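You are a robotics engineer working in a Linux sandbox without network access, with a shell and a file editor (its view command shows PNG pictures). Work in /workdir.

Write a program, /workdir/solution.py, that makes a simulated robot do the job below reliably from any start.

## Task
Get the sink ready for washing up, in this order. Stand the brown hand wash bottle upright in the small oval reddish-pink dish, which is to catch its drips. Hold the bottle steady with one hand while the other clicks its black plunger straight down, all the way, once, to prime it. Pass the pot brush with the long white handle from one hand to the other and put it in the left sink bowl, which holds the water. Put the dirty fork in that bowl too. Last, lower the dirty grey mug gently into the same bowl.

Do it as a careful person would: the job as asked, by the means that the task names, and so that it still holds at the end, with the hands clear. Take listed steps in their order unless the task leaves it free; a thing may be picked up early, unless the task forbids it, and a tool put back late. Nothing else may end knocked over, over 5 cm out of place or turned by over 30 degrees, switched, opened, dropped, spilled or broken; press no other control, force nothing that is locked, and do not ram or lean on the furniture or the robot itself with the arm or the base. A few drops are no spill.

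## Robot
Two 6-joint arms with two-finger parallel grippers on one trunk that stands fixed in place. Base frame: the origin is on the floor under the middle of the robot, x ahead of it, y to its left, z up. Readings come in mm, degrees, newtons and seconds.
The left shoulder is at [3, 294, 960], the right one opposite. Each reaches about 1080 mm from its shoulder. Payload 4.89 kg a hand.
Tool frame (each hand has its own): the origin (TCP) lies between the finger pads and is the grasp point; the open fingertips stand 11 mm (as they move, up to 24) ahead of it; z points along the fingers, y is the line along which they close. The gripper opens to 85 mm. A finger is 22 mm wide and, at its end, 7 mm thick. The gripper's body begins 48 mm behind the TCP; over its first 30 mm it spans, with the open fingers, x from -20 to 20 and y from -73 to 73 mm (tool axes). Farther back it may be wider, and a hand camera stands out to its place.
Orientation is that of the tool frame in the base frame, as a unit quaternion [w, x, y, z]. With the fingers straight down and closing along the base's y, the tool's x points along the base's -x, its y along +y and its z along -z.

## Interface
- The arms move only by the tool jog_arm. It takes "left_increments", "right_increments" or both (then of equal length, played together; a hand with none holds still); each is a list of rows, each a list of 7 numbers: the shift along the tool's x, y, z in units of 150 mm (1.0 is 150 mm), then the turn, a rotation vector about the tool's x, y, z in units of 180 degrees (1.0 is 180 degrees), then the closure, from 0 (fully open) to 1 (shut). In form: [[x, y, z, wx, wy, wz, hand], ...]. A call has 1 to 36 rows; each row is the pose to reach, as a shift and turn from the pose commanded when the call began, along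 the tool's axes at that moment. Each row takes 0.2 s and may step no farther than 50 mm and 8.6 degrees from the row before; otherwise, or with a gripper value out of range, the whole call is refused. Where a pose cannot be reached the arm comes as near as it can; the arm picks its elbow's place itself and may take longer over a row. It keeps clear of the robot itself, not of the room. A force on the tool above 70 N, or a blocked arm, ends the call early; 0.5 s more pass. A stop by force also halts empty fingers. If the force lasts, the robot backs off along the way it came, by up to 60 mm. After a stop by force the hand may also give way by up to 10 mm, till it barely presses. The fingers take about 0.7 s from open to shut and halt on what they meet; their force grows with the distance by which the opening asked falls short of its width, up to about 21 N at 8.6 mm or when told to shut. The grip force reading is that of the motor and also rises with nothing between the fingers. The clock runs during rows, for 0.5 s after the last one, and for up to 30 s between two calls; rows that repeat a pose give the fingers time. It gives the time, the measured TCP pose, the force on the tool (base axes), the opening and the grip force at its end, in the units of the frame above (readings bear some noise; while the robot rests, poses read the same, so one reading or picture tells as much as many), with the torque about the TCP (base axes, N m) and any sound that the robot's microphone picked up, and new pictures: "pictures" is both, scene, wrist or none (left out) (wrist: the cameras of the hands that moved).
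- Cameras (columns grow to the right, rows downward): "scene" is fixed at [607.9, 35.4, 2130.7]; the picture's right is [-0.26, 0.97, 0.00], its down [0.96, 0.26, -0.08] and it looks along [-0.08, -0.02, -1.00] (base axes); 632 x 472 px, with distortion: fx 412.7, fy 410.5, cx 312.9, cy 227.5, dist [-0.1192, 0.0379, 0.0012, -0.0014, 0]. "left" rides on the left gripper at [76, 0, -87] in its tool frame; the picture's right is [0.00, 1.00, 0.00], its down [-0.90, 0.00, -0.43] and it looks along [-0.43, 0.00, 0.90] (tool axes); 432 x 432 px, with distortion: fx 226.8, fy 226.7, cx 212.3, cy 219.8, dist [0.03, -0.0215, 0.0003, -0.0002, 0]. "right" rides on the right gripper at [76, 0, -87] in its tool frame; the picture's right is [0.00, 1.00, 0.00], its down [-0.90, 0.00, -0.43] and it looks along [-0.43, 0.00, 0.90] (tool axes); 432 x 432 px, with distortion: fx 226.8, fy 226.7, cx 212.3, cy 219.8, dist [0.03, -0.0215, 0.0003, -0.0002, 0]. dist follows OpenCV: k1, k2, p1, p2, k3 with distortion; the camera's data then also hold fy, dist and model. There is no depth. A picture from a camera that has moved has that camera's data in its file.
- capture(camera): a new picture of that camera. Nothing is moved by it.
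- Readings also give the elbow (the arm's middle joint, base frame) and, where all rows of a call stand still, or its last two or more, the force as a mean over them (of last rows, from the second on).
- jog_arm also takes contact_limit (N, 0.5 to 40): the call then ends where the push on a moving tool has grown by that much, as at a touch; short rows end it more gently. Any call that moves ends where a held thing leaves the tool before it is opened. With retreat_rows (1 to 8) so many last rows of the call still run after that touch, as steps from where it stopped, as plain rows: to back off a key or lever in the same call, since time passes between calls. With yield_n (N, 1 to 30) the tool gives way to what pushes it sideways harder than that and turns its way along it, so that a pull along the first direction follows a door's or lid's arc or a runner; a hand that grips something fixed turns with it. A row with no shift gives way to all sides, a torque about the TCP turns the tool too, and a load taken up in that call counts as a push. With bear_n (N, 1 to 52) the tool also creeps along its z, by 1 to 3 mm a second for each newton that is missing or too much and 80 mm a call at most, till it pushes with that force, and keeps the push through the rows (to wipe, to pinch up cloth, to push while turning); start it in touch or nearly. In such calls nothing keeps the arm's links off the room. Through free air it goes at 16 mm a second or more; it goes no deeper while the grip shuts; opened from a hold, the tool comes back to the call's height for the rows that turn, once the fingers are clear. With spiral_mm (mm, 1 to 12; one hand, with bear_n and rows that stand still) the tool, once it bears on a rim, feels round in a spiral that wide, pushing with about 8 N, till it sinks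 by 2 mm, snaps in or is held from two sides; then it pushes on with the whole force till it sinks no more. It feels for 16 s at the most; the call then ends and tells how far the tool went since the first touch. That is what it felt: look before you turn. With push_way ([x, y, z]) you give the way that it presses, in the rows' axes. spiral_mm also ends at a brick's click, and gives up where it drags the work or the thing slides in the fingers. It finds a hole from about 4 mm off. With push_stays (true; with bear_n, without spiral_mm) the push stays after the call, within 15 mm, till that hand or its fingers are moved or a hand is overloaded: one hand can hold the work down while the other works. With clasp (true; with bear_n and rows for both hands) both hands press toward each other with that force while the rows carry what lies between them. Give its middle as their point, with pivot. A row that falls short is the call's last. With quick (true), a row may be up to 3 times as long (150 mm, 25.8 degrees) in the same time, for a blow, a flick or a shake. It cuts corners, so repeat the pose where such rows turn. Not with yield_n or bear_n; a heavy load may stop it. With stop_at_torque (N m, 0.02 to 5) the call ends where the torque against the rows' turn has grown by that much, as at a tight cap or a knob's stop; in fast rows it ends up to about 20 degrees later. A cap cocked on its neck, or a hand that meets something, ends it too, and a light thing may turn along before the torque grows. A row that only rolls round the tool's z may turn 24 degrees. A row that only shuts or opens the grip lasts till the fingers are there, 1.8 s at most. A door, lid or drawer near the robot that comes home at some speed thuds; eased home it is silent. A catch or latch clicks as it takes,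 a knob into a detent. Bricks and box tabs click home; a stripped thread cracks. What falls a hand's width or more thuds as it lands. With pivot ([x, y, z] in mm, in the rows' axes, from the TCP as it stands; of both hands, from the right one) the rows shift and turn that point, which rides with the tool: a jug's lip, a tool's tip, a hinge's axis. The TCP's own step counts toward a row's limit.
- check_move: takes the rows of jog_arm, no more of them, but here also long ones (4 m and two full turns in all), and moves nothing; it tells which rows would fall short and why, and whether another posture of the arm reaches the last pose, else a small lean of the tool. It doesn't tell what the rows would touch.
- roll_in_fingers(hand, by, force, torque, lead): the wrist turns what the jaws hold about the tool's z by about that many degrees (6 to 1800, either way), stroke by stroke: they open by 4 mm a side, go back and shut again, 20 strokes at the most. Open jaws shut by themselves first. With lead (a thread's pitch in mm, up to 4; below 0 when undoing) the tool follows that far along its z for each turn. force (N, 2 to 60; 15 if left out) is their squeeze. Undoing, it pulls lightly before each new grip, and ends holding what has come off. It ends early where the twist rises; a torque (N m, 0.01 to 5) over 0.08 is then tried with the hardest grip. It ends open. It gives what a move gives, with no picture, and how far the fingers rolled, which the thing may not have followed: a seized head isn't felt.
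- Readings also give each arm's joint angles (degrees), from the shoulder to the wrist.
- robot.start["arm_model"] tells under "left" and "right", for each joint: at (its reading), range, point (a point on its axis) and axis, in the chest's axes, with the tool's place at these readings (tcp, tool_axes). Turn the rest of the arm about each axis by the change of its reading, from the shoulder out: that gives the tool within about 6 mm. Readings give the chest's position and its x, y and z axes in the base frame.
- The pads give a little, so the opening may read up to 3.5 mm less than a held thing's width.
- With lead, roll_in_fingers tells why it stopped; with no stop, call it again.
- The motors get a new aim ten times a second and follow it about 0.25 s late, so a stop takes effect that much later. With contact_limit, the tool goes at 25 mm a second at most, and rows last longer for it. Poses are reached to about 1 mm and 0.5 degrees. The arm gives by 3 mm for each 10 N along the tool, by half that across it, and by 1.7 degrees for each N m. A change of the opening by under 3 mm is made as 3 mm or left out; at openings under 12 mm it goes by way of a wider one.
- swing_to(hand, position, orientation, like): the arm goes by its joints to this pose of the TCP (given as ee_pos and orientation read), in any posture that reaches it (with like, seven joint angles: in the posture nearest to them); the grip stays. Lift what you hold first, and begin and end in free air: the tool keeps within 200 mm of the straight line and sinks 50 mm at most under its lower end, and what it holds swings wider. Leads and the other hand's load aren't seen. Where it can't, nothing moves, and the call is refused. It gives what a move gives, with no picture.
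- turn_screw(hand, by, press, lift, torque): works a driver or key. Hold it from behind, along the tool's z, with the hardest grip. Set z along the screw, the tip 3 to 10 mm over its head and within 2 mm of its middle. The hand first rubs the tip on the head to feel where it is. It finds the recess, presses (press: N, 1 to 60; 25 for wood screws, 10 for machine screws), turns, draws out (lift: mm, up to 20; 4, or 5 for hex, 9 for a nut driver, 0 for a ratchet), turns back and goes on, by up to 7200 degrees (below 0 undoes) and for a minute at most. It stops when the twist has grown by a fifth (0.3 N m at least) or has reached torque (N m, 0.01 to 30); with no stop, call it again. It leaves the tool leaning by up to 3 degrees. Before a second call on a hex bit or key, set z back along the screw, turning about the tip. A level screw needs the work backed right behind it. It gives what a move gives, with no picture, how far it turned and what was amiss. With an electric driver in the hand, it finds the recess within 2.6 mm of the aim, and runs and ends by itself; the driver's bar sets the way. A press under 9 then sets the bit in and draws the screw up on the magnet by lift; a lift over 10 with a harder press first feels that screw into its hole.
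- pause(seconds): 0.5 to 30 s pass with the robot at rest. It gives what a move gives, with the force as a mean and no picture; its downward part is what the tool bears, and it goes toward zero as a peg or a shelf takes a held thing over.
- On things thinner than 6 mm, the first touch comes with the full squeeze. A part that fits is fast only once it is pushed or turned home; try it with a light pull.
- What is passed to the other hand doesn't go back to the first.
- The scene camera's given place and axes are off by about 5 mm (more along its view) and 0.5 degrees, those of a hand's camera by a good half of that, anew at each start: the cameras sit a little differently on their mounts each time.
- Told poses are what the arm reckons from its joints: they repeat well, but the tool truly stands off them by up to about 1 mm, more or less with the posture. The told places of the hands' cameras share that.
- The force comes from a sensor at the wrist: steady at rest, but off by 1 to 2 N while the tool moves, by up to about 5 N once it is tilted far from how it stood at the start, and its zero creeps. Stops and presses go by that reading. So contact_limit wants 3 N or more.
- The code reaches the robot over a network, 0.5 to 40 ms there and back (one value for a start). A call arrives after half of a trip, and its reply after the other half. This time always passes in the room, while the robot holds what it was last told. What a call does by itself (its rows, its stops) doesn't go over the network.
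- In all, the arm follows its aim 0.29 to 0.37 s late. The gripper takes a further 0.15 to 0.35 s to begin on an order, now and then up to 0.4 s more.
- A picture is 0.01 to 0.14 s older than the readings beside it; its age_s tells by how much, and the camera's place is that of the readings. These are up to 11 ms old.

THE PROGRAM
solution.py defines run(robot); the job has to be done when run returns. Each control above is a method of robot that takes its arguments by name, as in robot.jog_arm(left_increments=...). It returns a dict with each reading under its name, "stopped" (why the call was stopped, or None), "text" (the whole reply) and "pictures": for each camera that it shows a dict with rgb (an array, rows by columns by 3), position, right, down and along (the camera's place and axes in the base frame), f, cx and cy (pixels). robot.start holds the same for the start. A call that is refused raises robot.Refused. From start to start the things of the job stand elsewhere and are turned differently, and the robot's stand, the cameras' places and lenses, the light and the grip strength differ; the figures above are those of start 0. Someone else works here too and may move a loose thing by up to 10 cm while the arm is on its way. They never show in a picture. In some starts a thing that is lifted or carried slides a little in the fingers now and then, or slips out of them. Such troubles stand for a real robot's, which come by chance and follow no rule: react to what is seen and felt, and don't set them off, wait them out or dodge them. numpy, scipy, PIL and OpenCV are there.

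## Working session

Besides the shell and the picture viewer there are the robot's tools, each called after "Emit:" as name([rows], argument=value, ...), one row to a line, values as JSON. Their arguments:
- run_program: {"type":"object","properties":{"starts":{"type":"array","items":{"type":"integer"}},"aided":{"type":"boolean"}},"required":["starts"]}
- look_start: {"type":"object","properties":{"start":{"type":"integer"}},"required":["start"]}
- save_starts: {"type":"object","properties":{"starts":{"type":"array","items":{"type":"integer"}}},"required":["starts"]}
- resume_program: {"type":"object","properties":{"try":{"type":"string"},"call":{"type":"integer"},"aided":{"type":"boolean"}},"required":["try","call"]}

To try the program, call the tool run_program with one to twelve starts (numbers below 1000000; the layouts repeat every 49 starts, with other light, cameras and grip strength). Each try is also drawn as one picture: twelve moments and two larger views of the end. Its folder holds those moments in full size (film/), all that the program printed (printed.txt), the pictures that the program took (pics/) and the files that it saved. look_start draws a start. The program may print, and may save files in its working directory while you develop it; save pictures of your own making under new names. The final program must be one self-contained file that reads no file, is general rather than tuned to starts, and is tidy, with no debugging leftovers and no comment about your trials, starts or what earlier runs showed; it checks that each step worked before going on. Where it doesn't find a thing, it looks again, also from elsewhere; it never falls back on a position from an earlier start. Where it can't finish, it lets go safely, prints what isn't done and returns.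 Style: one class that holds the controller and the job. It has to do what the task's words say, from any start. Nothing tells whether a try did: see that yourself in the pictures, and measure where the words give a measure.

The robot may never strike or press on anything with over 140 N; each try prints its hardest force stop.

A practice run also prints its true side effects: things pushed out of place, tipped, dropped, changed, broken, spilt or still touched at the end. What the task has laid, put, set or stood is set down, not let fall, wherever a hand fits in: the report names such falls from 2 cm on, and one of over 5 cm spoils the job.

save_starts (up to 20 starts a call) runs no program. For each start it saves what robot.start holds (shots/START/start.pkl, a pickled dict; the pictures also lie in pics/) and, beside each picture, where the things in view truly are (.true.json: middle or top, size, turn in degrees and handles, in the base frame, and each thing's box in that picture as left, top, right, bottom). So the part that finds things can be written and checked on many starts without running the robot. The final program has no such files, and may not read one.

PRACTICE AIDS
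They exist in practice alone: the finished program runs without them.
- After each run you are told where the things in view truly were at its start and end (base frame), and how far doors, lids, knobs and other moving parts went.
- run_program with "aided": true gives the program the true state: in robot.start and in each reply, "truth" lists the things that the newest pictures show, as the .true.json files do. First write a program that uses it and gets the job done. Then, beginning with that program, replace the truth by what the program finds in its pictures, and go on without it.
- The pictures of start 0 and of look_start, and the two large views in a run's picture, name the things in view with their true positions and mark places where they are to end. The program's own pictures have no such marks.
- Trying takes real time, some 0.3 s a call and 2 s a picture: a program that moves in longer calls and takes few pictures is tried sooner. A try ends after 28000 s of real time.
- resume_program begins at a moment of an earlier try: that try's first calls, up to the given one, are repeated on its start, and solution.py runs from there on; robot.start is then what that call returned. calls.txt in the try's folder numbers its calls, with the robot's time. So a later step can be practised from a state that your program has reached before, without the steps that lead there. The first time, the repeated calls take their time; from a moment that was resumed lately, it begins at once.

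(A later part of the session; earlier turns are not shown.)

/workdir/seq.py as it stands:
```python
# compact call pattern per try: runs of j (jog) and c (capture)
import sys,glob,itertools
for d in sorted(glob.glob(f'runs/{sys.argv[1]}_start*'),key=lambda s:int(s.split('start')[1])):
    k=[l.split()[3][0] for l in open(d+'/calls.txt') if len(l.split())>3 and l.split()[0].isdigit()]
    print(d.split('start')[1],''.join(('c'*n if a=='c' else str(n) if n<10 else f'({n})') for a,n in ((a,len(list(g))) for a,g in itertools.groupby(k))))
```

```bash
cd /workdir && python3 - <<'E'
from PIL import Image, ImageDraw
rows=[(124,['086_right','095_right','102_right','110_right']),(125,['120_right','128_right','134_right','142_right'])]
M=Image.new('RGB',(432*4,432*2))
for r,(s,ns) in enumerate(rows):
    for c,n in enumerate(ns):
        im=Image.open(f'runs/037_start{s}/pics/{n}.png').convert('RGB'); ImageDraw.Draw(im).text((4,4),f'{s} {n}',fill='yellow'); M.paste(im,(432*c,432*r))
M.save('v/slips.png')
E
```

```text
(no output)
```

View /workdir/v/slips.png

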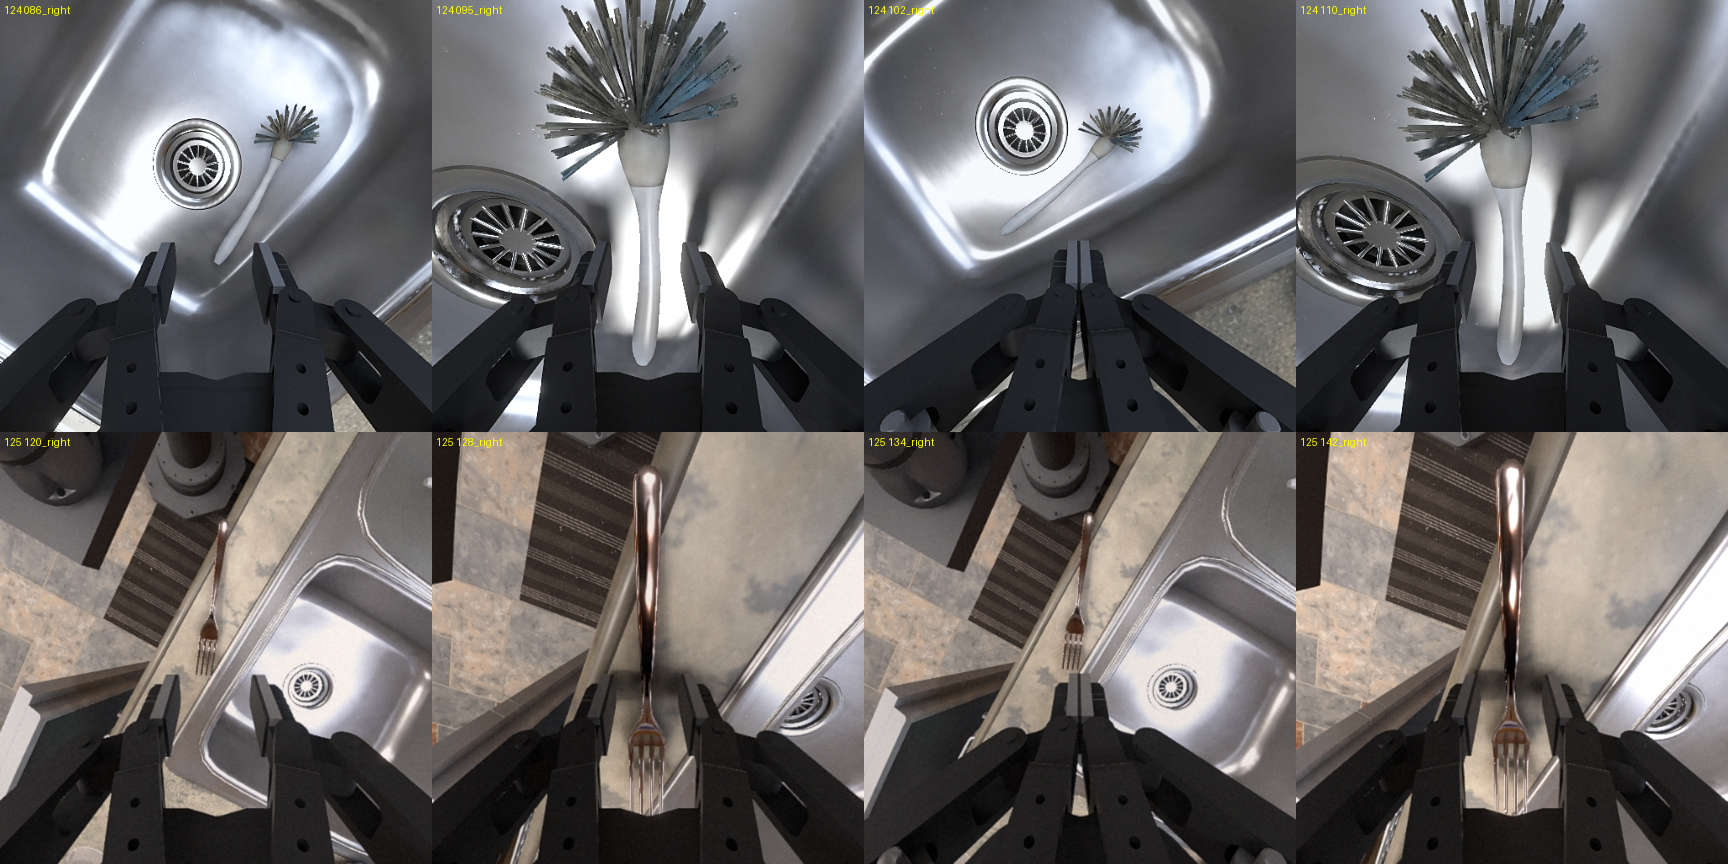

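Emit:
run_program(starts=[130,131,132,133,134,135,136,137,138,139,140,141])

```text
start 130: the program ran to its end; ended at 525 s after 211 calls; force stops 0; side effects: amber soap tipped; picture: runs/038_start130/film.png
truly, at the start (base frame, mm): hand wash bottle middle [865.0, 42.0, 1007.0], turned -9.0 degrees; trinket dish middle [355.0, 181.0, 919.0], turned 63.0 degrees; black hand wash pump middle [865.0, 39.0, 1122.0], slid to -0.0 (shut 0.0, open 12.0); pot brush middle [589.0, -622.0, 770.0], turned 12.0 degrees; left sink bowl top [588.0, -145.0, 751.0], turned -90.0 degrees; dirty fork middle [297.0, -326.0, 921.0], turned -77.0 degrees; dirty mug middle [308.0, 429.0, 957.0], turned -122.0 degrees; cutlery holder middle [664.0, 155.0, 995.0], turned -90.0 degrees
truly, at the end (base frame, mm): hand wash bottle middle [281.0, 236.0, 936.0], turned 23.0 degrees; trinket dish middle [356.0, 178.0, 919.0], turned 56.0 degrees; black hand wash pump middle [236.0, 340.0, 918.0], slid to -0.0 (shut 0.0, open 12.0); pot brush middle [589.0, -622.0, 770.0], turned 12.0 degrees; left sink bowl top [588.0, -145.0, 751.0], turned -90.0 degrees; dirty fork middle [297.0, -326.0, 921.0], turned -77.0 degrees; dirty mug middle [308.0, 429.0, 957.0], turned -122.0 degrees; hand soap bottle middle [853.0, -69.0, 984.0], turned -63.0 degrees; pull-down spray head middle [630.0, -503.0, 1108.0], slid to -0.0 (shut 0.0, open 60.0); grey hand soap pump middle [851.0, -70.0, 1078.0], slid to -0.0 (shut 0.0, open 12.0); cutlery holder middle [664.0, 155.0, 995.0], turned -90.0 degrees; tap heat collar middle [826.0, -389.0, 990.0], turned to 0.0 degrees (shut 0.0, open 60.0); tap lever middle [817.0, -399.0, 1041.0], turned to 0.0 degrees (shut 0.0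, open 40.0); cutting board middle [879.0, -326.0, 1046.0], turned -90.0 degrees; tap spout middle [746.0, -398.0, 1314.0], turned to 0.0 degrees (shut 0.0, open -75.0)
truly, parts that move: black hand wash pump slides from 0 (shut) to 12 (open) mm: -0 at the start, -0 to -0 on the way, -0 at the end; pull-down spray head slides from 0 (shut) to 60 (open) mm: -0 at the start, -0 to -0 on the way, -0 at the end; tap spout turns from 0 (shut) to -75 (open) degrees: 0 at the start, 0 to 0 on the way, 0 at the end; utensil drawer slides from 0 (shut) to 400 (open) mm: 0 at the start, 0 to 0 on the way, 0 at the end; grey hand soap pump slides from 0 (shut) to 12 (open) mm: -0 at the start, -0 to -0 on the way, -0 at the end; tap lever turns from 0 (shut) to 40 (open) degrees: 0 at the start, 0 to 0 on the way, 0 at the end; tap heat collar turns from 0 (shut) to 60 (open) degrees: 0 at the start, 0 to 0 on the way, 0 at the end
Stopped: try after try has failed.
Not done: stand the bottle in the dish; prime the pump; pass the brush into the left bowl; put the fork into the left bowl; lower the mug into the left bowl; see that the bottle still stands in the dish

start 131: the program ran to its end; ended at 400 s after 146 calls; force stops 0; side effects: none; picture: runs/038_start131/film.png
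truly, at the start (base frame, mm): hand wash bottle middle [871.0, 42.0, 1007.0], turned -33.0 degrees; trinket dish middle [392.0, 204.0, 919.0], turned 63.0 degrees; black hand wash pump middle [870.0, 40.0, 1122.0], slid to -0.0 (shut 0.0, open 12.0); pot brush middle [639.0, -622.0, 770.0], turned 12.0 degrees; left sink bowl top [638.0, -145.0, 751.0], turned -90.0 degrees; dirty fork middle [356.0, -429.0, 921.0], turned -109.0 degrees; dirty mug middle [381.0, 486.0, 957.0], turned 141.0 degrees
truly, at the end (base frame, mm): hand wash bottle middle [395.0, 210.0, 1007.0], turned -62.0 degrees; trinket dish middle [392.0, 204.0, 919.0], turned 63.0 degrees; black hand wash pump middle [393.0, 209.0, 1122.0], slid to -0.0 (shut 0.0, open 12.0); pot brush middle [635.0, -92.0, 804.0], turned 33.0 degrees; left sink bowl top [638.0, -145.0, 751.0], turned -90.0 degrees; dirty mug middle [589.0, -228.0, 798.0], turned 9.0 degrees; vinegar jug cap middle [526.0, -969.0, 1219.0], turned -89.0 degrees; pull-down spray head middle [680.0, -503.0, 1108.0], slid to -0.0 (shut 0.0, open 60.0); big plastic cup middle [376.0, -978.0, 1052.0], turned -45.0 degrees; big plastic cup middle [376.0, -978.0, 1032.0], turned -113.0 degrees; big plastic cup middle [376.0, -978.0, 1012.0], turned -90.0 degrees
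truly, parts that move: black hand wash pump slides from 0 (shut) to 12 (open) mm: -0 at the start, -0 to 12 on the way, -0 at the end; pull-down spray head slides from 0 (shut) to 60 (open) mm: -0 at the start, -0 to -0 on the way, -0 at the end; utensil drawer slides from 0 (shut) to 400 (open) mm: 0 at the start, 0 to 0 on the way, 0 at the end; grey hand soap pump slides from 0 (shut) to 12 (open) mm: -0 at the start, -0 to -0 on the way, -0 at the end; tap spout turns from 0 (shut) to -75 (open) degrees: 0 at the start, 0 to 0 on the way, 0 at the end; tap heat collar turns from 0 (shut) to 60 (open) degrees: 0 at the start, 0 to 0 on the way, 0 at the end; tap lever turns from 0 (shut) to 40 (open) degrees: 0 at the start, 0 to 0 on the way, 0 at the end; soap dispenser pump slides from 0 (shut) to 14 (open) mm: -0 at the start, -0 to -0 on the way, -0 at the end
Done: stand the bottle in the dish
Done: prime the pump
Done: pass the brush into the left bowl
Done: put the fork into the left bowl
Done: lower the mug into the left bowl
Done: see that the bottle still stands in the dish

start 132: the program ran to its end; ended at 462 s after 151 calls; force stops 0; side effects: none; picture: runs/038_start132/film.png
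truly, at the start (base frame, mm): hand wash bottle middle [891.0, 137.0, 1007.0], turned 13.0 degrees; trinket dish middle [392.0, 266.0, 919.0], turned -33.0 degrees; black hand wash pump middle [892.0, 134.0, 1122.0], slid to -0.0 (shut 0.0, open 12.0); pot brush middle [639.0, -522.0, 770.0], turned 12.0 degrees; left sink bowl top [638.0, -45.0, 751.0], turned -90.0 degrees; dirty fork middle [362.0, -230.0, 921.0], turned -102.0 degrees; dirty mug middle [460.0, 695.0, 957.0], turned 99.0 degrees
truly, at the end (base frame, mm): hand wash bottle middle [394.0, 272.0, 1007.0], turned 5.0 degrees; trinket dish middle [393.0, 267.0, 919.0], turned -32.0 degrees; black hand wash pump middle [395.0, 269.0, 1122.0], slid to -0.0 (shut 0.0, open 12.0); pot brush middle [633.0, 5.0, 804.0], turned 18.0 degrees; left sink bowl top [638.0, -45.0, 751.0], turned -90.0 degrees; dirty mug middle [584.0, -141.0, 798.0], turned -28.0 degrees; vinegar jug cap middle [526.0, -869.0, 1219.0], turned -89.0 degrees; big plastic cup middle [376.0, -878.0, 1052.0], turned -45.0 degrees; big plastic cup middle [376.0, -878.0, 1032.0], turned -113.0 degrees; big plastic cup middle [376.0, -878.0, 1012.0], turned -90.0 degrees; cleaning vinegar jug middle [522.0, -891.0, 1067.0], turned -89.0 degrees
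truly, parts that move: black hand wash pump slides from 0 (shut) to 12 (open) mm: -0 at the start, -0 to 12 on the way, -0 at the end; utensil drawer slides from 0 (shut) to 400 (open) mm: 0 at the start, 0 to 0 on the way, 0 at the end; grey hand soap pump slides from 0 (shut) to 12 (open) mm: -0 at the start, -0 to -0 on the way, -0 at the end; pull-down spray head slides from 0 (shut) to 60 (open) mm: -0 at the start, -0 to -0 on the way, -0 at the end; tap spout turns from 0 (shut) to -75 (open) degrees: 0 at the start, 0 to 0 on the way, 0 at the end; tap lever turns from 0 (shut) to 40 (open) degrees: 0 at the start, 0 to 0 on the way, 0 at the end; tap heat collar turns from 0 (shut) to 60 (open) degrees: 0 at the start, 0 to 0 on the way, 0 at the end; soap dispenser pump slides from 0 (shut) to 14 (open) mm: -0 at the start, -0 to -0 on the way, -0 at the end
Done: stand the bottle in the dish
Done: prime the pump
The brush has slipped from the right hand.
Done: pass the brush into the left bowl
Done: put the fork into the left bowl
Done: lower the mug into the left bowl
Done: see that the bottle still stands in the dish

start 133: the program ran to its end; ended at 421 s after 147 calls; force stops 0; side effects: none; picture: runs/038_start133/film.png
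truly, at the start (base frame, mm): hand wash bottle middle [908.0, 139.0, 1007.0], turned -168.0 degrees; trinket dish middle [349.0, 215.0, 919.0], turned -78.0 degrees; black hand wash pump middle [908.0, 141.0, 1122.0], slid to -0.0 (shut 0.0, open 12.0); pot brush middle [639.0, -522.0, 770.0], turned 12.0 degrees; left sink bowl top [638.0, -45.0, 751.0], turned -90.0 degrees; dirty fork middle [350.0, -300.0, 921.0], turned -90.0 degrees; dirty mug middle [415.0, 473.0, 957.0], turned -97.0 degrees
truly, at the end (base frame, mm): hand wash bottle middle [349.0, 216.0, 1007.0], turned -108.0 degrees; trinket dish middle [349.0, 215.0, 919.0], turned -78.0 degrees; black hand wash pump middle [347.0, 217.0, 1122.0], slid to -0.0 (shut 0.0, open 12.0); pot brush middle [654.0, 6.0, 804.0], turned 48.0 degrees; left sink bowl top [638.0, -45.0, 751.0], turned -90.0 degrees; dirty mug middle [591.0, -135.0, 798.0], turned -11.0 degrees; vinegar jug cap middle [526.0, -869.0, 1219.0], turned -89.0 degrees; big plastic cup middle [376.0, -878.0, 1052.0], turned -45.0 degrees; big plastic cup middle [376.0, -878.0, 1032.0], turned -113.0 degrees; big plastic cup middle [376.0, -878.0, 1012.0], turned -90.0 degrees; cleaning vinegar jug middle [522.0, -891.0, 1067.0], turned -89.0 degrees
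truly, parts that move: black hand wash pump slides from 0 (shut) to 12 (open) mm: -0 at the start, -0 to 12 on the way, -0 at the end; utensil drawer slides from 0 (shut) to 400 (open) mm: 0 at the start, 0 to 0 on the way, 0 at the end; grey hand soap pump slides from 0 (shut) to 12 (open) mm: -0 at the start, -0 to -0 on the way, -0 at the end; pull-down spray head slides from 0 (shut) to 60 (open) mm: -0 at the start, -0 to -0 on the way, -0 at the end; tap spout turns from 0 (shut) to -75 (open) degrees: 0 at the start, 0 to 0 on the way, 0 at the end; soap dispenser pump slides from 0 (shut) to 14 (open) mm: -0 at the start, -0 to -0 on the way, -0 at the end; tap lever turns from 0 (shut) to 40 (open) degrees: 0 at the start, 0 to 0 on the way, 0 at the end; tap heat collar turns from 0 (shut) to 60 (open) degrees: 0 at the start, 0 to 0 on the way, 0 at the end
Done: stand the bottle in the dish
Done: prime the pump
Done: pass the brush into the left bowl
Done: put the fork into the left bowl
Done: lower the mug into the left bowl
Done: see that the bottle still stands in the dish

start 134: the program ran to its end; ended at 405 s after 144 calls; force stops 0; side effects: none; picture: runs/038_start134/film.png
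truly, at the start (base frame, mm): hand wash bottle middle [918.0, -120.0, 1007.0], turned -54.0 degrees; trinket dish middle [395.0, 5.0, 919.0], turned 134.0 degrees; black hand wash pump middle [916.0, -122.0, 1122.0], slid to -0.0 (shut 0.0, open 12.0); pot brush middle [639.0, -772.0, 770.0], turned 12.0 degrees; left sink bowl top [638.0, -295.0, 751.0], turned -90.0 degrees; dirty fork middle [366.0, -446.0, 921.0], turned 93.0 degrees; dirty mug middle [551.0, 396.0, 957.0], turned 2.0 degrees
truly, at the end (base frame, mm): hand wash bottle middle [395.0, 8.0, 1007.0], turned -60.0 degrees; trinket dish middle [395.0, 5.0, 919.0], turned 134.0 degrees; black hand wash pump middle [393.0, 7.0, 1122.0], slid to -0.0 (shut 0.0, open 12.0); pot brush middle [643.0, -155.0, 804.0], turned -14.0 degrees; left sink bowl top [638.0, -295.0, 751.0], turned -90.0 degrees; dirty mug middle [562.0, -375.0, 798.0], turned 122.0 degrees; pull-down spray head middle [680.0, -653.0, 1108.0], slid to -0.0 (shut 0.0, open 60.0)
truly, parts that move: black hand wash pump slides from 0 (shut) to 12 (open) mm: -0 at the start, -0 to 12 on the way, -0 at the end; pull-down spray head slides from 0 (shut) to 60 (open) mm: -0 at the start, -0 to -0 on the way, -0 at the end; utensil drawer slides from 0 (shut) to 400 (open) mm: 0 at the start, 0 to 0 on the way, 0 at the end; grey hand soap pump slides from 0 (shut) to 12 (open) mm: -0 at the start, -0 to -0 on the way, -0 at the end; tap spout turns from 0 (shut) to -75 (open) degrees: 0 at the start, 0 to 0 on the way, 0 at the end; soap dispenser pump slides from 0 (shut) to 14 (open) mm: -0 at the start, -0 to -0 on the way, -0 at the end; tap lever turns from 0 (shut) to 40 (open) degrees: 0 at the start, 0 to 0 on the way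, 0 at the end; tap heat collar turns from 0 (shut) to 60 (open) degrees: 0 at the start, 0 to 0 on the way, 0 at the end
Done: stand the bottle in the dish
Done: prime the pump
Done: pass the brush into the left bowl
Done: put the fork into the left bowl
Done: lower the mug into the left bowl
Done: see that the bottle still stands in the dish

start 135: the program ran to its end; ended at 399 s after 140 calls; force stops 0; side effects: none; picture: runs/038_start135/film.png
truly, at the start (base frame, mm): hand wash bottle middle [932.0, 136.0, 1007.0], turned -68.0 degrees; trinket dish middle [420.0, 345.0, 919.0], turned -154.0 degrees; black hand wash pump middle [930.0, 135.0, 1122.0], slid to -0.0 (shut 0.0, open 12.0); pot brush middle [689.0, -522.0, 770.0], turned 12.0 degrees; left sink bowl top [688.0, -45.0, 751.0], turned -90.0 degrees; dirty fork middle [423.0, -116.0, 921.0], turned -85.0 degrees; dirty mug middle [432.0, 512.0, 957.0], turned 27.0 degrees
truly, at the end (base frame, mm): hand wash bottle middle [419.0, 349.0, 1007.0], turned -5.0 degrees; trinket dish middle [420.0, 345.0, 919.0], turned -154.0 degrees; black hand wash pump middle [419.0, 346.0, 1122.0], slid to -0.0 (shut 0.0, open 12.0); pot brush middle [703.0, 31.0, 804.0], turned 33.0 degrees; left sink bowl top [688.0, -45.0, 751.0], turned -90.0 degrees; dirty mug middle [637.0, -136.0, 798.0], turned -28.0 degrees; vinegar jug cap middle [576.0, -869.0, 1219.0], turned -89.0 degrees; big plastic cup middle [426.0, -878.0, 1052.0], turned -45.0 degrees; big plastic cup middle [426.0, -878.0, 1032.0], turned -113.0 degrees; big plastic cup middle [426.0, -878.0, 1012.0], turned -90.0 degrees; cleaning vinegar jug middle [572.0, -891.0, 1067.0], turned -89.0 degrees
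truly, parts that move: black hand wash pump slides from 0 (shut) to 12 (open) mm: -0 at the start, -0 to 12 on the way, -0 at the end; utensil drawer slides from 0 (shut) to 400 (open) mm: 0 at the start, 0 to 0 on the way, 0 at the end; grey hand soap pump slides from 0 (shut) to 12 (open) mm: -0 at the start, -0 to -0 on the way, -0 at the end; pull-down spray head slides from 0 (shut) to 60 (open) mm: -0 at the start, -0 to -0 on the way, -0 at the end; tap spout turns from 0 (shut) to -75 (open) degrees: 0 at the start, 0 to 0 on the way, 0 at the end; soap dispenser pump slides from 0 (shut) to 14 (open) mm: -0 at the start, -0 to -0 on the way, -0 at the end; tap lever turns from 0 (shut) to 40 (open) degrees: 0 at the start, 0 to 0 on the way, 0 at the end; tap heat collar turns from 0 (shut) to 60 (open) degrees: 0 at the start, 0 to 0 on the way, 0 at the end
Done: stand the bottle in the dish
Done: prime the pump
Done: pass the brush into the left bowl
Done: put the fork into the left bowl
Done: lower the mug into the left bowl
Done: see that the bottle still stands in the dish

start 136: the program ran to its end; ended at 478 s after 139 calls; force stops 0; side effects: none; picture: runs/038_start136/film.png
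truly, at the start (base frame, mm): hand wash bottle middle [958.0, 26.0, 1007.0], turned 163.0 degrees; trinket dish middle [402.0, 177.0, 919.0], turned -73.0 degrees; black hand wash pump middle [959.0, 28.0, 1122.0], slid to -0.0 (shut 0.0, open 12.0); pot brush middle [689.0, -622.0, 770.0], turned 12.0 degrees; left sink bowl top [688.0, -145.0, 751.0], turned -90.0 degrees; dirty fork middle [400.0, -400.0, 921.0], turned -90.0 degrees; dirty mug middle [398.0, 538.0, 957.0], turned 90.0 degrees
truly, at the end (base frame, mm): hand wash bottle middle [402.0, 177.0, 1007.0], turned -76.0 degrees; trinket dish middle [402.0, 177.0, 919.0], turned -73.0 degrees; black hand wash pump middle [400.0, 176.0, 1122.0], slid to -0.0 (shut 0.0, open 12.0); pot brush middle [471.0, -27.0, 934.0], turned 90.0 degrees; left sink bowl top [688.0, -145.0, 751.0], turned -90.0 degrees; dirty fork middle [400.0, -400.0, 921.0], turned -90.0 degrees; dirty mug middle [398.0, 538.0, 957.0], turned 90.0 degrees; cutlery holder middle [764.0, 155.0, 995.0], turned -90.0 degrees; dish rack drip tray middle [755.0, 276.0, 918.0], turned -90.0 degrees; dish rack middle [755.0, 276.0, 1012.0], turned -90.0 degrees
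truly, parts that move: black hand wash pump slides from 0 (shut) to 12 (open) mm: -0 at the start, -0 to 12 on the way, -0 at the end; utensil drawer slides from 0 (shut) to 400 (open) mm: 0 at the start, 0 to 0 on the way, 0 at the end; grey hand soap pump slides from 0 (shut) to 12 (open) mm: -0 at the start, -0 to -0 on the way, -0 at the end; pull-down spray head slides from 0 (shut) to 60 (open) mm: -0 at the start, -0 to -0 on the way, -0 at the end; tap spout turns from 0 (shut) to -75 (open) degrees: 0 at the start, 0 to 0 on the way, 0 at the end; soap dispenser pump slides from 0 (shut) to 14 (open) mm: -0 at the start, -0 to -0 on the way, -0 at the end; tap lever turns from 0 (shut) to 40 (open) degrees: 0 at the start, 0 to 0 on the way, 0 at the end; tap heat collar turns from 0 (shut) to 60 (open) degrees: 0 at the start, 0 to 0 on the way, 0 at the end
Done: stand the bottle in the dish
Done: prime the pump
Stopped: the other hand got no hold on the brush.
Not done: pass the brush into the left bowl; put the fork into the left bowl; lower the mug into the left bowl; see that the bottle still stands in the dish
The brush has slipped from the right hand.

start 137: the program ran to its end; ended at 400 s after 140 calls; force stops 0; side effects: none; picture: runs/038_start137/film.png
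truly, at the start (base frame, mm): hand wash bottle middle [911.0, 102.0, 1007.0], turned 98.0 degrees; trinket dish middle [405.0, 227.0, 919.0], turned 174.0 degrees; black hand wash pump middle [914.0, 102.0, 1122.0], slid to -0.0 (shut 0.0, open 12.0); pot brush middle [689.0, -572.0, 770.0], turned 12.0 degrees; left sink bowl top [688.0, -95.0, 751.0], turned -90.0 degrees; dirty fork middle [401.0, -370.0, 921.0], turned -68.0 degrees; dirty mug middle [456.0, 377.0, 957.0], turned -63.0 degrees
truly, at the end (base frame, mm): hand wash bottle middle [406.0, 229.0, 1007.0], turned 88.0 degrees; trinket dish middle [405.0, 227.0, 919.0], turned 174.0 degrees; black hand wash pump middle [408.0, 229.0, 1122.0], slid to -0.0 (shut 0.0, open 12.0); pot brush middle [701.0, -18.0, 804.0], turned 34.0 degrees; dirty mug middle [636.0, -166.0, 798.0], turned -30.0 degrees; vinegar jug cap middle [576.0, -919.0, 1219.0], turned -89.0 degrees; big plastic cup middle [426.0, -928.0, 1052.0], turned -45.0 degrees; big plastic cup middle [426.0, -928.0, 1032.0], turned -113.0 degrees; big plastic cup middle [426.0, -928.0, 1012.0], turned -90.0 degrees; cleaning vinegar jug middle [572.0, -941.0, 1067.0], turned -89.0 degrees
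truly, parts that move: black hand wash pump slides from 0 (shut) to 12 (open) mm: -0 at the start, -0 to 12 on the way, -0 at the end; utensil drawer slides from 0 (shut) to 400 (open) mm: 0 at the start, 0 to 0 on the way, 0 at the end; grey hand soap pump slides from 0 (shut) to 12 (open) mm: -0 at the start, -0 to -0 on the way, -0 at the end; pull-down spray head slides from 0 (shut) to 60 (open) mm: -0 at the start, -0 to -0 on the way, -0 at the end; tap spout turns from 0 (shut) to -75 (open) degrees: 0 at the start, 0 to 0 on the way, 0 at the end; soap dispenser pump slides from 0 (shut) to 14 (open) mm: -0 at the start, -0 to -0 on the way, -0 at the end; tap lever turns from 0 (shut) to 40 (open) degrees: 0 at the start, 0 to 0 on the way, 0 at the end; tap heat collar turns from 0 (shut) to 60 (open) degrees: 0 at the start, 0 to 0 on the way, 0 at the end
Done: stand the bottle in the dish
Done: prime the pump
Done: pass the brush into the left bowl
Done: put the fork into the left bowl
Done: lower the mug into the left bowl
Done: see that the bottle still stands in the dish

start 138: the program ran to its end; ended at 394 s after 141 calls; force stops 0; side effects: none; picture: runs/038_start138/film.png
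truly, at the start (base frame, mm): hand wash bottle middle [941.0, 88.0, 1007.0], turned -63.0 degrees; trinket dish middle [408.0, 289.0, 919.0], turned 159.0 degrees; black hand wash pump middle [939.0, 87.0, 1122.0], slid to -0.0 (shut 0.0, open 12.0); pot brush middle [689.0, -572.0, 770.0], turned 12.0 degrees; left sink bowl top [688.0, -95.0, 751.0], turned -90.0 degrees; dirty fork middle [390.0, -331.0, 921.0], turned 76.0 degrees; dirty mug middle [495.0, 623.0, 957.0], turned 75.0 degrees
truly, at the end (base frame, mm): hand wash bottle middle [410.0, 294.0, 1007.0], turned 2.0 degrees; trinket dish middle [408.0, 289.0, 919.0], turned 159.0 degrees; black hand wash pump middle [410.0, 291.0, 1122.0], slid to -0.0 (shut 0.0, open 12.0); pot brush middle [699.0, -21.0, 804.0], turned 33.0 degrees; left sink bowl top [688.0, -95.0, 751.0], turned -90.0 degrees; dirty mug middle [612.0, -163.0, 798.0], turned 117.0 degrees; vinegar jug cap middle [576.0, -919.0, 1219.0], turned -89.0 degrees; big plastic cup middle [426.0, -928.0, 1052.0], turned -45.0 degrees; big plastic cup middle [426.0, -928.0, 1032.0], turned -113.0 degrees; big plastic cup middle [426.0, -928.0, 1012.0], turned -90.0 degrees; cleaning vinegar jug middle [572.0, -941.0, 1067.0], turned -89.0 degrees
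truly, parts that move: black hand wash pump slides from 0 (shut) to 12 (open) mm: -0 at the start, -0 to 12 on the way, -0 at the end; utensil drawer slides from 0 (shut) to 400 (open) mm: 0 at the start, 0 to 0 on the way, 0 at the end; grey hand soap pump slides from 0 (shut) to 12 (open) mm: -0 at the start, -0 to -0 on the way, -0 at the end; pull-down spray head slides from 0 (shut) to 60 (open) mm: -0 at the start, -0 to -0 on the way, -0 at the end; tap spout turns from 0 (shut) to -75 (open) degrees: 0 at the start, 0 to 0 on the way, 0 at the end; soap dispenser pump slides from 0 (shut) to 14 (open) mm: -0 at the start, -0 to -0 on the way, -0 at the end; tap lever turns from 0 (shut) to 40 (open) degrees: 0 at the start, 0 to 0 on the way, 0 at the end; tap heat collar turns from 0 (shut) to 60 (open) degrees: 0 at the start, 0 to 0 on the way, 0 at the end
Done: stand the bottle in the dish
Done: prime the pump
Done: pass the brush into the left bowl
Done: put the fork into the left bowl
Done: lower the mug into the left bowl
Done: see that the bottle still stands in the dish

start 139: the program ran to its end; ended at 401 s after 143 calls; force stops 0; side effects: none; picture: runs/038_start139/film.png
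truly, at the start (base frame, mm): hand wash bottle middle [910.0, 53.0, 1007.0], turned -57.0 degrees; trinket dish middle [379.0, 322.0, 919.0], turned -177.0 degrees; black hand wash pump middle [908.0, 51.0, 1122.0], slid to -0.0 (shut 0.0, open 12.0); pot brush middle [639.0, -622.0, 770.0], turned 12.0 degrees; left sink bowl top [638.0, -145.0, 751.0], turned -90.0 degrees; dirty fork middle [368.0, -540.0, 921.0], turned -83.0 degrees; dirty mug middle [369.0, 460.0, 957.0], turned -127.0 degrees
truly, at the end (base frame, mm): hand wash bottle middle [379.0, 319.0, 1007.0], turned -7.0 degrees; trinket dish middle [379.0, 322.0, 919.0], turned -177.0 degrees; black hand wash pump middle [379.0, 317.0, 1122.0], slid to -0.0 (shut 0.0, open 12.0); pot brush middle [655.0, -93.0, 804.0], turned 34.0 degrees; left sink bowl top [638.0, -145.0, 751.0], turned -90.0 degrees; dirty mug middle [587.0, -227.0, 798.0], turned 16.0 degrees; vinegar jug cap middle [526.0, -969.0, 1219.0], turned -89.0 degrees; pull-down spray head middle [680.0, -503.0, 1108.0], slid to -0.0 (shut 0.0, open 60.0); big plastic cup middle [376.0, -978.0, 1052.0], turned -45.0 degrees; big plastic cup middle [376.0, -978.0, 1032.0], turned -113.0 degrees; big plastic cup middle [376.0, -978.0, 1012.0], turned -90.0 degrees
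truly, parts that move: black hand wash pump slides from 0 (shut) to 12 (open) mm: -0 at the start, -0 to 12 on the way, -0 at the end; pull-down spray head slides from 0 (shut) to 60 (open) mm: -0 at the start, -0 to -0 on the way, -0 at the end; utensil drawer slides from 0 (shut) to 400 (open) mm: 0 at the start, 0 to 0 on the way, 0 at the end; grey hand soap pump slides from 0 (shut) to 12 (open) mm: -0 at the start, -0 to -0 on the way, -0 at the end; tap spout turns from 0 (shut) to -75 (open) degrees: 0 at the start, 0 to 0 on the way, 0 at the end; soap dispenser pump slides from 0 (shut) to 14 (open) mm: -0 at the start, -0 to -0 on the way, -0 at the end; tap lever turns from 0 (shut) to 40 (open) degrees: 0 at the start, 0 to 0 on the way, 0 at the end; tap heat collar turns from 0 (shut) to 60 (open) degrees: 0 at the start, 0 to 0 on the way, 0 at the end
Done: stand the bottle in the dish
Done: prime the pump
Done: pass the brush into the left bowl
Done: put the fork into the left bowl
Done: lower the mug into the left bowl
Done: see that the bottle still stands in the dish

start 140: the program ran to its end; ended at 406 s after 140 calls; force stops 0; side effects: none; picture: runs/038_start140/film.png
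truly, at the start (base frame, mm): hand wash bottle middle [959.0, 151.0, 1007.0], turned 43.0 degrees; trinket dish middle [420.0, 357.0, 919.0], turned 105.0 degrees; black hand wash pump middle [961.0, 149.0, 1122.0], slid to -0.0 (shut 0.0, open 12.0); pot brush middle [689.0, -522.0, 770.0], turned 12.0 degrees; left sink bowl top [688.0, -45.0, 751.0], turned -90.0 degrees; dirty fork middle [388.0, -295.0, 921.0], turned -86.0 degrees; dirty mug middle [492.0, 684.0, 957.0], turned 178.0 degrees
truly, at the end (base frame, mm): hand wash bottle middle [420.0, 358.0, 1007.0], turned 94.0 degrees; trinket dish middle [420.0, 357.0, 919.0], turned 105.0 degrees; black hand wash pump middle [422.0, 358.0, 1122.0], slid to -0.0 (shut 0.0, open 12.0); pot brush middle [705.0, 29.0, 804.0], turned 33.0 degrees; left sink bowl top [688.0, -45.0, 751.0], turned -90.0 degrees; dirty mug middle [616.0, -116.0, 798.0], turned 121.0 degrees; vinegar jug cap middle [576.0, -869.0, 1219.0], turned -89.0 degrees; big plastic cup middle [426.0, -878.0, 1052.0], turned -45.0 degrees; big plastic cup middle [426.0, -878.0, 1032.0], turned -113.0 degrees; big plastic cup middle [426.0, -878.0, 1012.0], turned -90.0 degrees; cleaning vinegar jug middle [572.0, -891.0, 1067.0], turned -89.0 degrees
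truly, parts that move: black hand wash pump slides from 0 (shut) to 12 (open) mm: -0 at the start, -0 to 12 on the way, -0 at the end; utensil drawer slides from 0 (shut) to 400 (open) mm: 0 at the start, 0 to 0 on the way, 0 at the end; grey hand soap pump slides from 0 (shut) to 12 (open) mm: -0 at the start, -0 to -0 on the way, -0 at the end; pull-down spray head slides from 0 (shut) to 60 (open) mm: -0 at the start, -0 to -0 on the way, -0 at the end; tap spout turns from 0 (shut) to -75 (open) degrees: 0 at the start, 0 to 0 on the way, 0 at the end; soap dispenser pump slides from 0 (shut) to 14 (open) mm: -0 at the start, -0 to -0 on the way, -0 at the end; tap lever turns from 0 (shut) to 40 (open) degrees: 0 at the start, 0 to 0 on the way, 0 at the end; tap heat collar turns from 0 (shut) to 60 (open) degrees: 0 at the start, 0 to 0 on the way, 0 at the end
Done: stand the bottle in the dish
Done: prime the pump
Done: pass the brush into the left bowl
Done: put the fork into the left bowl
Done: lower the mug into the left bowl
Done: see that the bottle still stands in the dish

start 141: the program ran to its end; ended at 400 s after 141 calls; force stops 0; side effects: none; picture: runs/038_start141/film.png
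truly, at the start (base frame, mm): hand wash bottle middle [856.0, 51.0, 1007.0], turned -97.0 degrees; trinket dish middle [365.0, 237.0, 919.0], turned 129.0 degrees; black hand wash pump middle [854.0, 51.0, 1122.0], slid to -0.0 (shut 0.0, open 12.0); pot brush middle [639.0, -622.0, 770.0], turned 12.0 degrees; left sink bowl top [638.0, -145.0, 751.0], turned -90.0 degrees; dirty fork middle [324.0, -332.0, 921.0], turned 83.0 degrees; dirty mug middle [360.0, 439.0, 957.0], turned 147.0 degrees
truly, at the end (base frame, mm): hand wash bottle middle [362.0, 243.0, 1007.0], turned -59.0 degrees; trinket dish middle [365.0, 237.0, 919.0], turned 129.0 degrees; black hand wash pump middle [360.0, 241.0, 1122.0], slid to -0.0 (shut 0.0, open 12.0); pot brush middle [634.0, -94.0, 804.0], turned 33.0 degrees; left sink bowl top [638.0, -145.0, 751.0], turned -90.0 degrees; dirty mug middle [588.0, -227.0, 798.0], turned 13.0 degrees; pull-down spray head middle [680.0, -503.0, 1108.0], slid to -0.0 (shut 0.0, open 60.0); big plastic cup middle [376.0, -978.0, 1052.0], turned -45.0 degrees; big plastic cup middle [376.0, -978.0, 1032.0], turned -113.0 degrees; big plastic cup middle [376.0, -978.0, 1012.0], turned -90.0 degrees
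truly, parts that move: black hand wash pump slides from 0 (shut) to 12 (open) mm: -0 at the start, -0 to 12 on the way, -0 at the end; pull-down spray head slides from 0 (shut) to 60 (open) mm: -0 at the start, -0 to -0 on the way, -0 at the end; utensil drawer slides from 0 (shut) to 400 (open) mm: 0 at the start, 0 to 0 on the way, 0 at the end; grey hand soap pump slides from 0 (shut) to 12 (open) mm: -0 at the start, -0 to -0 on the way, -0 at the end; tap spout turns from 0 (shut) to -75 (open) degrees: 0 at the start, 0 to 0 on the way, 0 at the end; soap dispenser pump slides from 0 (shut) to 14 (open) mm: -0 at the start, -0 to -0 on the way, -0 at the end; tap lever turns from 0 (shut) to 40 (open) degrees: 0 at the start, 0 to 0 on the way, 0 at the end; tap heat collar turns from 0 (shut) to 60 (open) degrees: 0 at the start, 0 to 0 on the way, 0 at the end
Done: stand the bottle in the dish
Done: prime the pump
Done: pass the brush into the left bowl
Done: put the fork into the left bowl
Done: lower the mug into the left bowl
Done: see that the bottle still stands in the dish
```

```bash
cd /workdir && python3 seq.py 038 | cut -c1-300; ls runs/038_start130/pics | grep png | tr '\n' ' '; echo; sed -n 18,70p runs/038_start130/calls.txt | tr '\n' ';'
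```

```text
130 ccc2c1c1c2c2c1c3c1c1c5ccc1c3c4ccc4ccc1c3c4ccc1c3c4ccc1c3c4ccc4ccc1c3c4c2c2c2c2c2c1c2c2cc2cc2c3c2c2c2c2c2c2c3c2c2c2c2c2c2c2c2c2c2c2c2c2c2c1
131 ccc2c1c1c2c2c1c3c1c1c9ccc1c2c4cccc2c1c1c(11)c2c1c1c(17)c2c2c1c1c(10)cc2c2c1c1c(11)ccc2cc1
132 ccc2c1c1c2c2c1c3c1c1c5ccc1c2c5cccc2c1c1c(11)c2c1c1c3c2c1c1c(17)c2c2c1c1c9cc2c2c1c1c(10)ccc1cc1
133 ccc2c1c1c2c2c1c3c1c1c5ccc1c2c4cccc2c1c1c(10)c2c1c1c(18)c2c2c1c2c1c1c1c9cc2c2c1c1c(11)ccc1cc1
134 ccc2c1c2c1c2c2c2c1c1c5ccc1c2c5cccc2c1c1c(11)c2c1c1c(18)c3c2c1c1c9cc2c3c1c1c(10)ccc2cc1
135 ccc2c1c1c2c2c1c3c1c1c5ccc1c2c4cccc2c1c1c(11)c2c1c1c(18)c2c2c1c1c9cc2c2c1c1c(10)ccc1cc1
136 ccc2c1c1c2c2c1c4c1c1c6ccc1c2c4cccc2c1c1c(11)c2c1c1c(64)
137 ccc2c1c1c2c2c1c4c1c1c5ccc1c2c4cccc2c1c1c(10)c2c1c1c(18)c2c2c1c1c9cc2c2c1c1c(10)ccc1cc1
138 ccc2c1c1c2c2c1c4c1c1c5ccc1c2c4cccc2c1c1c(10)c2c1c1c(18)c3c2c1c1c9cc2c2c1c1c(10)ccc1cc1
139 ccc2c1c1c2c2c1c3c1c1c5ccc1c2c5cccc2c1c1c(10)c2c1c1c(18)c2c2c1c1c(10)cc2c2c1c1c(11)ccc2cc1
140 ccc2c1c1c2c2c1c3c1c1c5ccc1c2c4cccc2c1c1c(11)c2c1c1c(18)c2c2c1c1c9cc2c2c1c1c(10)ccc1cc1
141 ccc2c1c1c2c2c1c4c1c1c5ccc1c2c4cccc2c1c1c(10)c2c1c1c(18)c2c2c1c1c9cc2c2c1c1c(10)ccc2cc1
000_left.png 000_right.png 000_scene.png 001_left.png 002_right.png 003_scene.png 007_left.png 010_left.png 012_left.png 016_right.png 020_left.png 023_left.png 029_right.png 031_right.png 034_right.png 042_left.png 043_right.png 044_left.png 047_left.png 052_left.png 059_left.png 060_right.png 061_left.png 068_left.png 069_right.png 070_left.png 072_left.png 077_left.png 084_left.png 085_right.png 086_left.png 088_left.png 092_left.png 099_left.png 100_right.png 101_left.png 103_left.png 107_left.png 114_left.png 115_right.png 116_left.png 122_left.png 123_right.png 124_left.png 127_left.png 131_left.png 137_left.png 140_right.png 144_left.png 148_right.png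 151_left.png 155_right.png 157_right.png 161_left.png 164_right.png 165_right.png 169_left.png 170_left.png 174_right.png 178_left.png 182_left.png 185_right.png 189_left.png 192_left.png 195_right.png 199_left.png 203_left.png 207_right.png 210_left.png 214_left.png 217_right.png 220_left.png 224_left.png 227_right.png 230_left.png 234_left.png 237_right.png 240_left.png 244_left.png 247_right.png 250_left.png 
18 42.8 s capture;19 48.6 s jog_arm;20 50.2 s jog_arm;21 56.4 s jog_arm;22 56.5 s capture;23 60.3 s jog_arm;24 60.3 s capture;25 63.6 s jog_arm;26 63.6 s capture;27 65.6 s jog_arm;28 67.0 s jog_arm;29 68.8 s jog_arm;30 76.4 s jog_arm;31 80.9 s jog_arm;32 80.9 s capture;33 81.1 s capture;34 81.5 s capture;35 84.4 s jog_arm;36 84.4 s capture;37 86.3 s jog_arm;38 87.3 s jog_arm;39 88.4 s jog_arm;40 88.4 s capture;41 90.9 s jog_arm;42 95.3 s jog_arm;43 97.9 s jog_arm;44 102.3 s jog_arm;45 102.4 s capture;46 102.6 s capture;47 103.1 s capture;48 104.6 s jog_arm;49 109.0 s jog_arm;50 111.3 s jog_arm;51 115.7 s jog_arm;52 115.7 s capture;53 115.9 s capture;54 116.3 s capture;55 119.3 s jog_arm;56 119.3 s capture;57 121.0 s jog_arm;58 122.0 s jog_arm;59 123.0 s jog_arm;60 123.0 s capture;61 125.5 s jog_arm;62 129.9 s jog_arm;63 133.4 s jog_arm;64 137.8 s jog_arm;65 137.8 s capture;66 138.0 s capture;67 138.3 s capture;68 141.2 s jog_arm;69 141.2 s capture;70 142.8 s jog_arm;
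```

View /workdir/runs/038_start130/film.png

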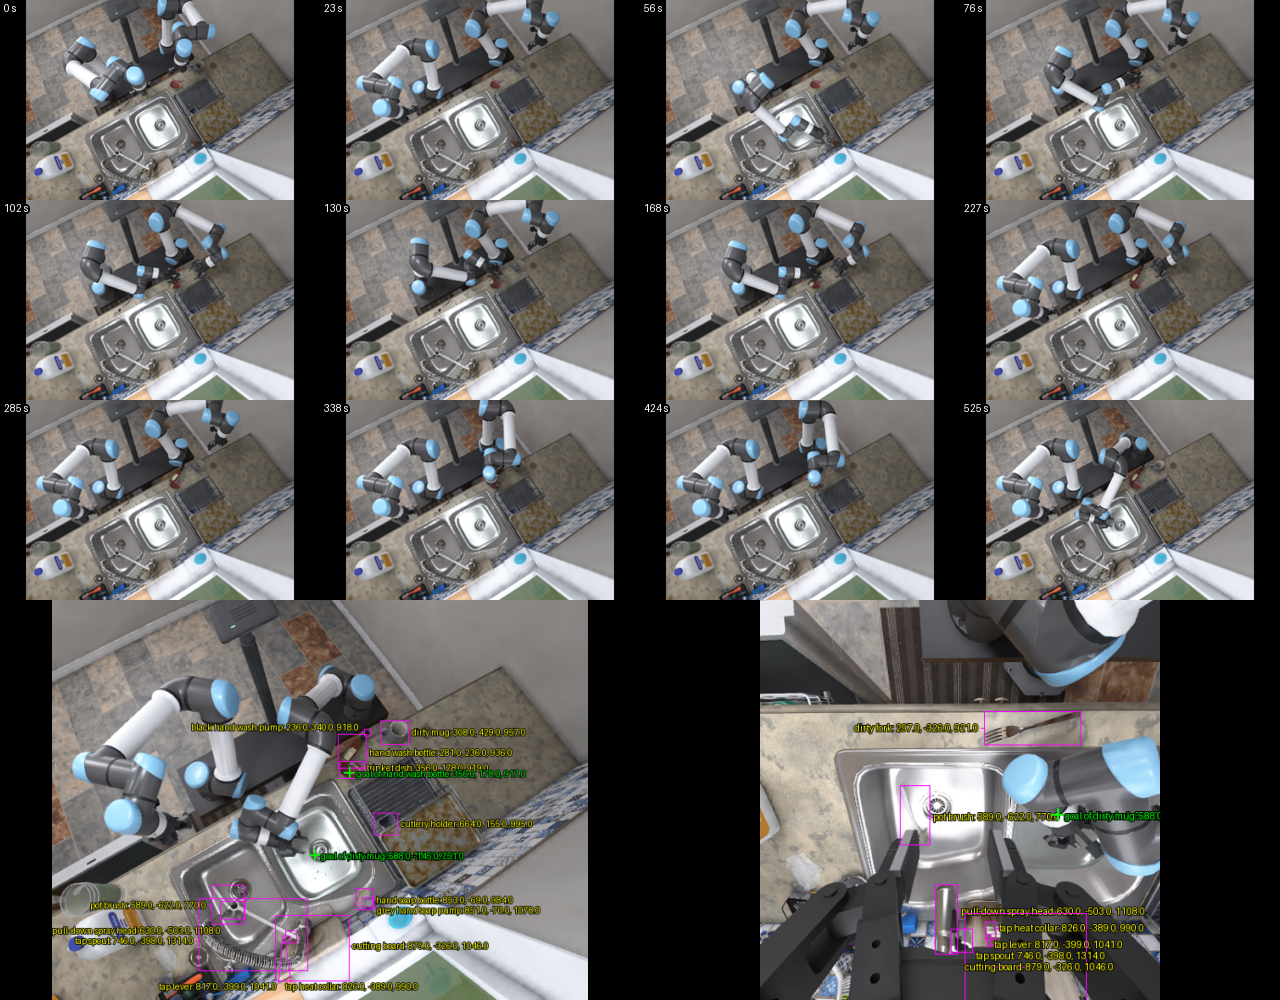

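```bash
cd /workdir && cat > sheet.py <<'E'
import sys
from PIL import Image, ImageDraw
d=sys.argv[1]; cols=int(sys.argv[2]); ns=sys.argv[3:]
rows=(len(ns)+cols-1)//cols
M=Image.new('RGB',(432*cols,432*rows))
for i,n in enumerate(ns):
    im=Image.open(f'{d}/pics/{n}.png').convert('RGB').resize((432,432)); ImageDraw.Draw(im).text((4,4),n,fill='yellow'); M.paste(im,(432*(i%cols),432*(i//cols)))
M.save('v/sheet.png')
E
python3 sheet.py runs/038_start130 4 034_right 042_left 043_right 044_left 047_left 052_left 059_left 060_right 124_left 127_left 131_left 137_left
```

```text
(no output)
```

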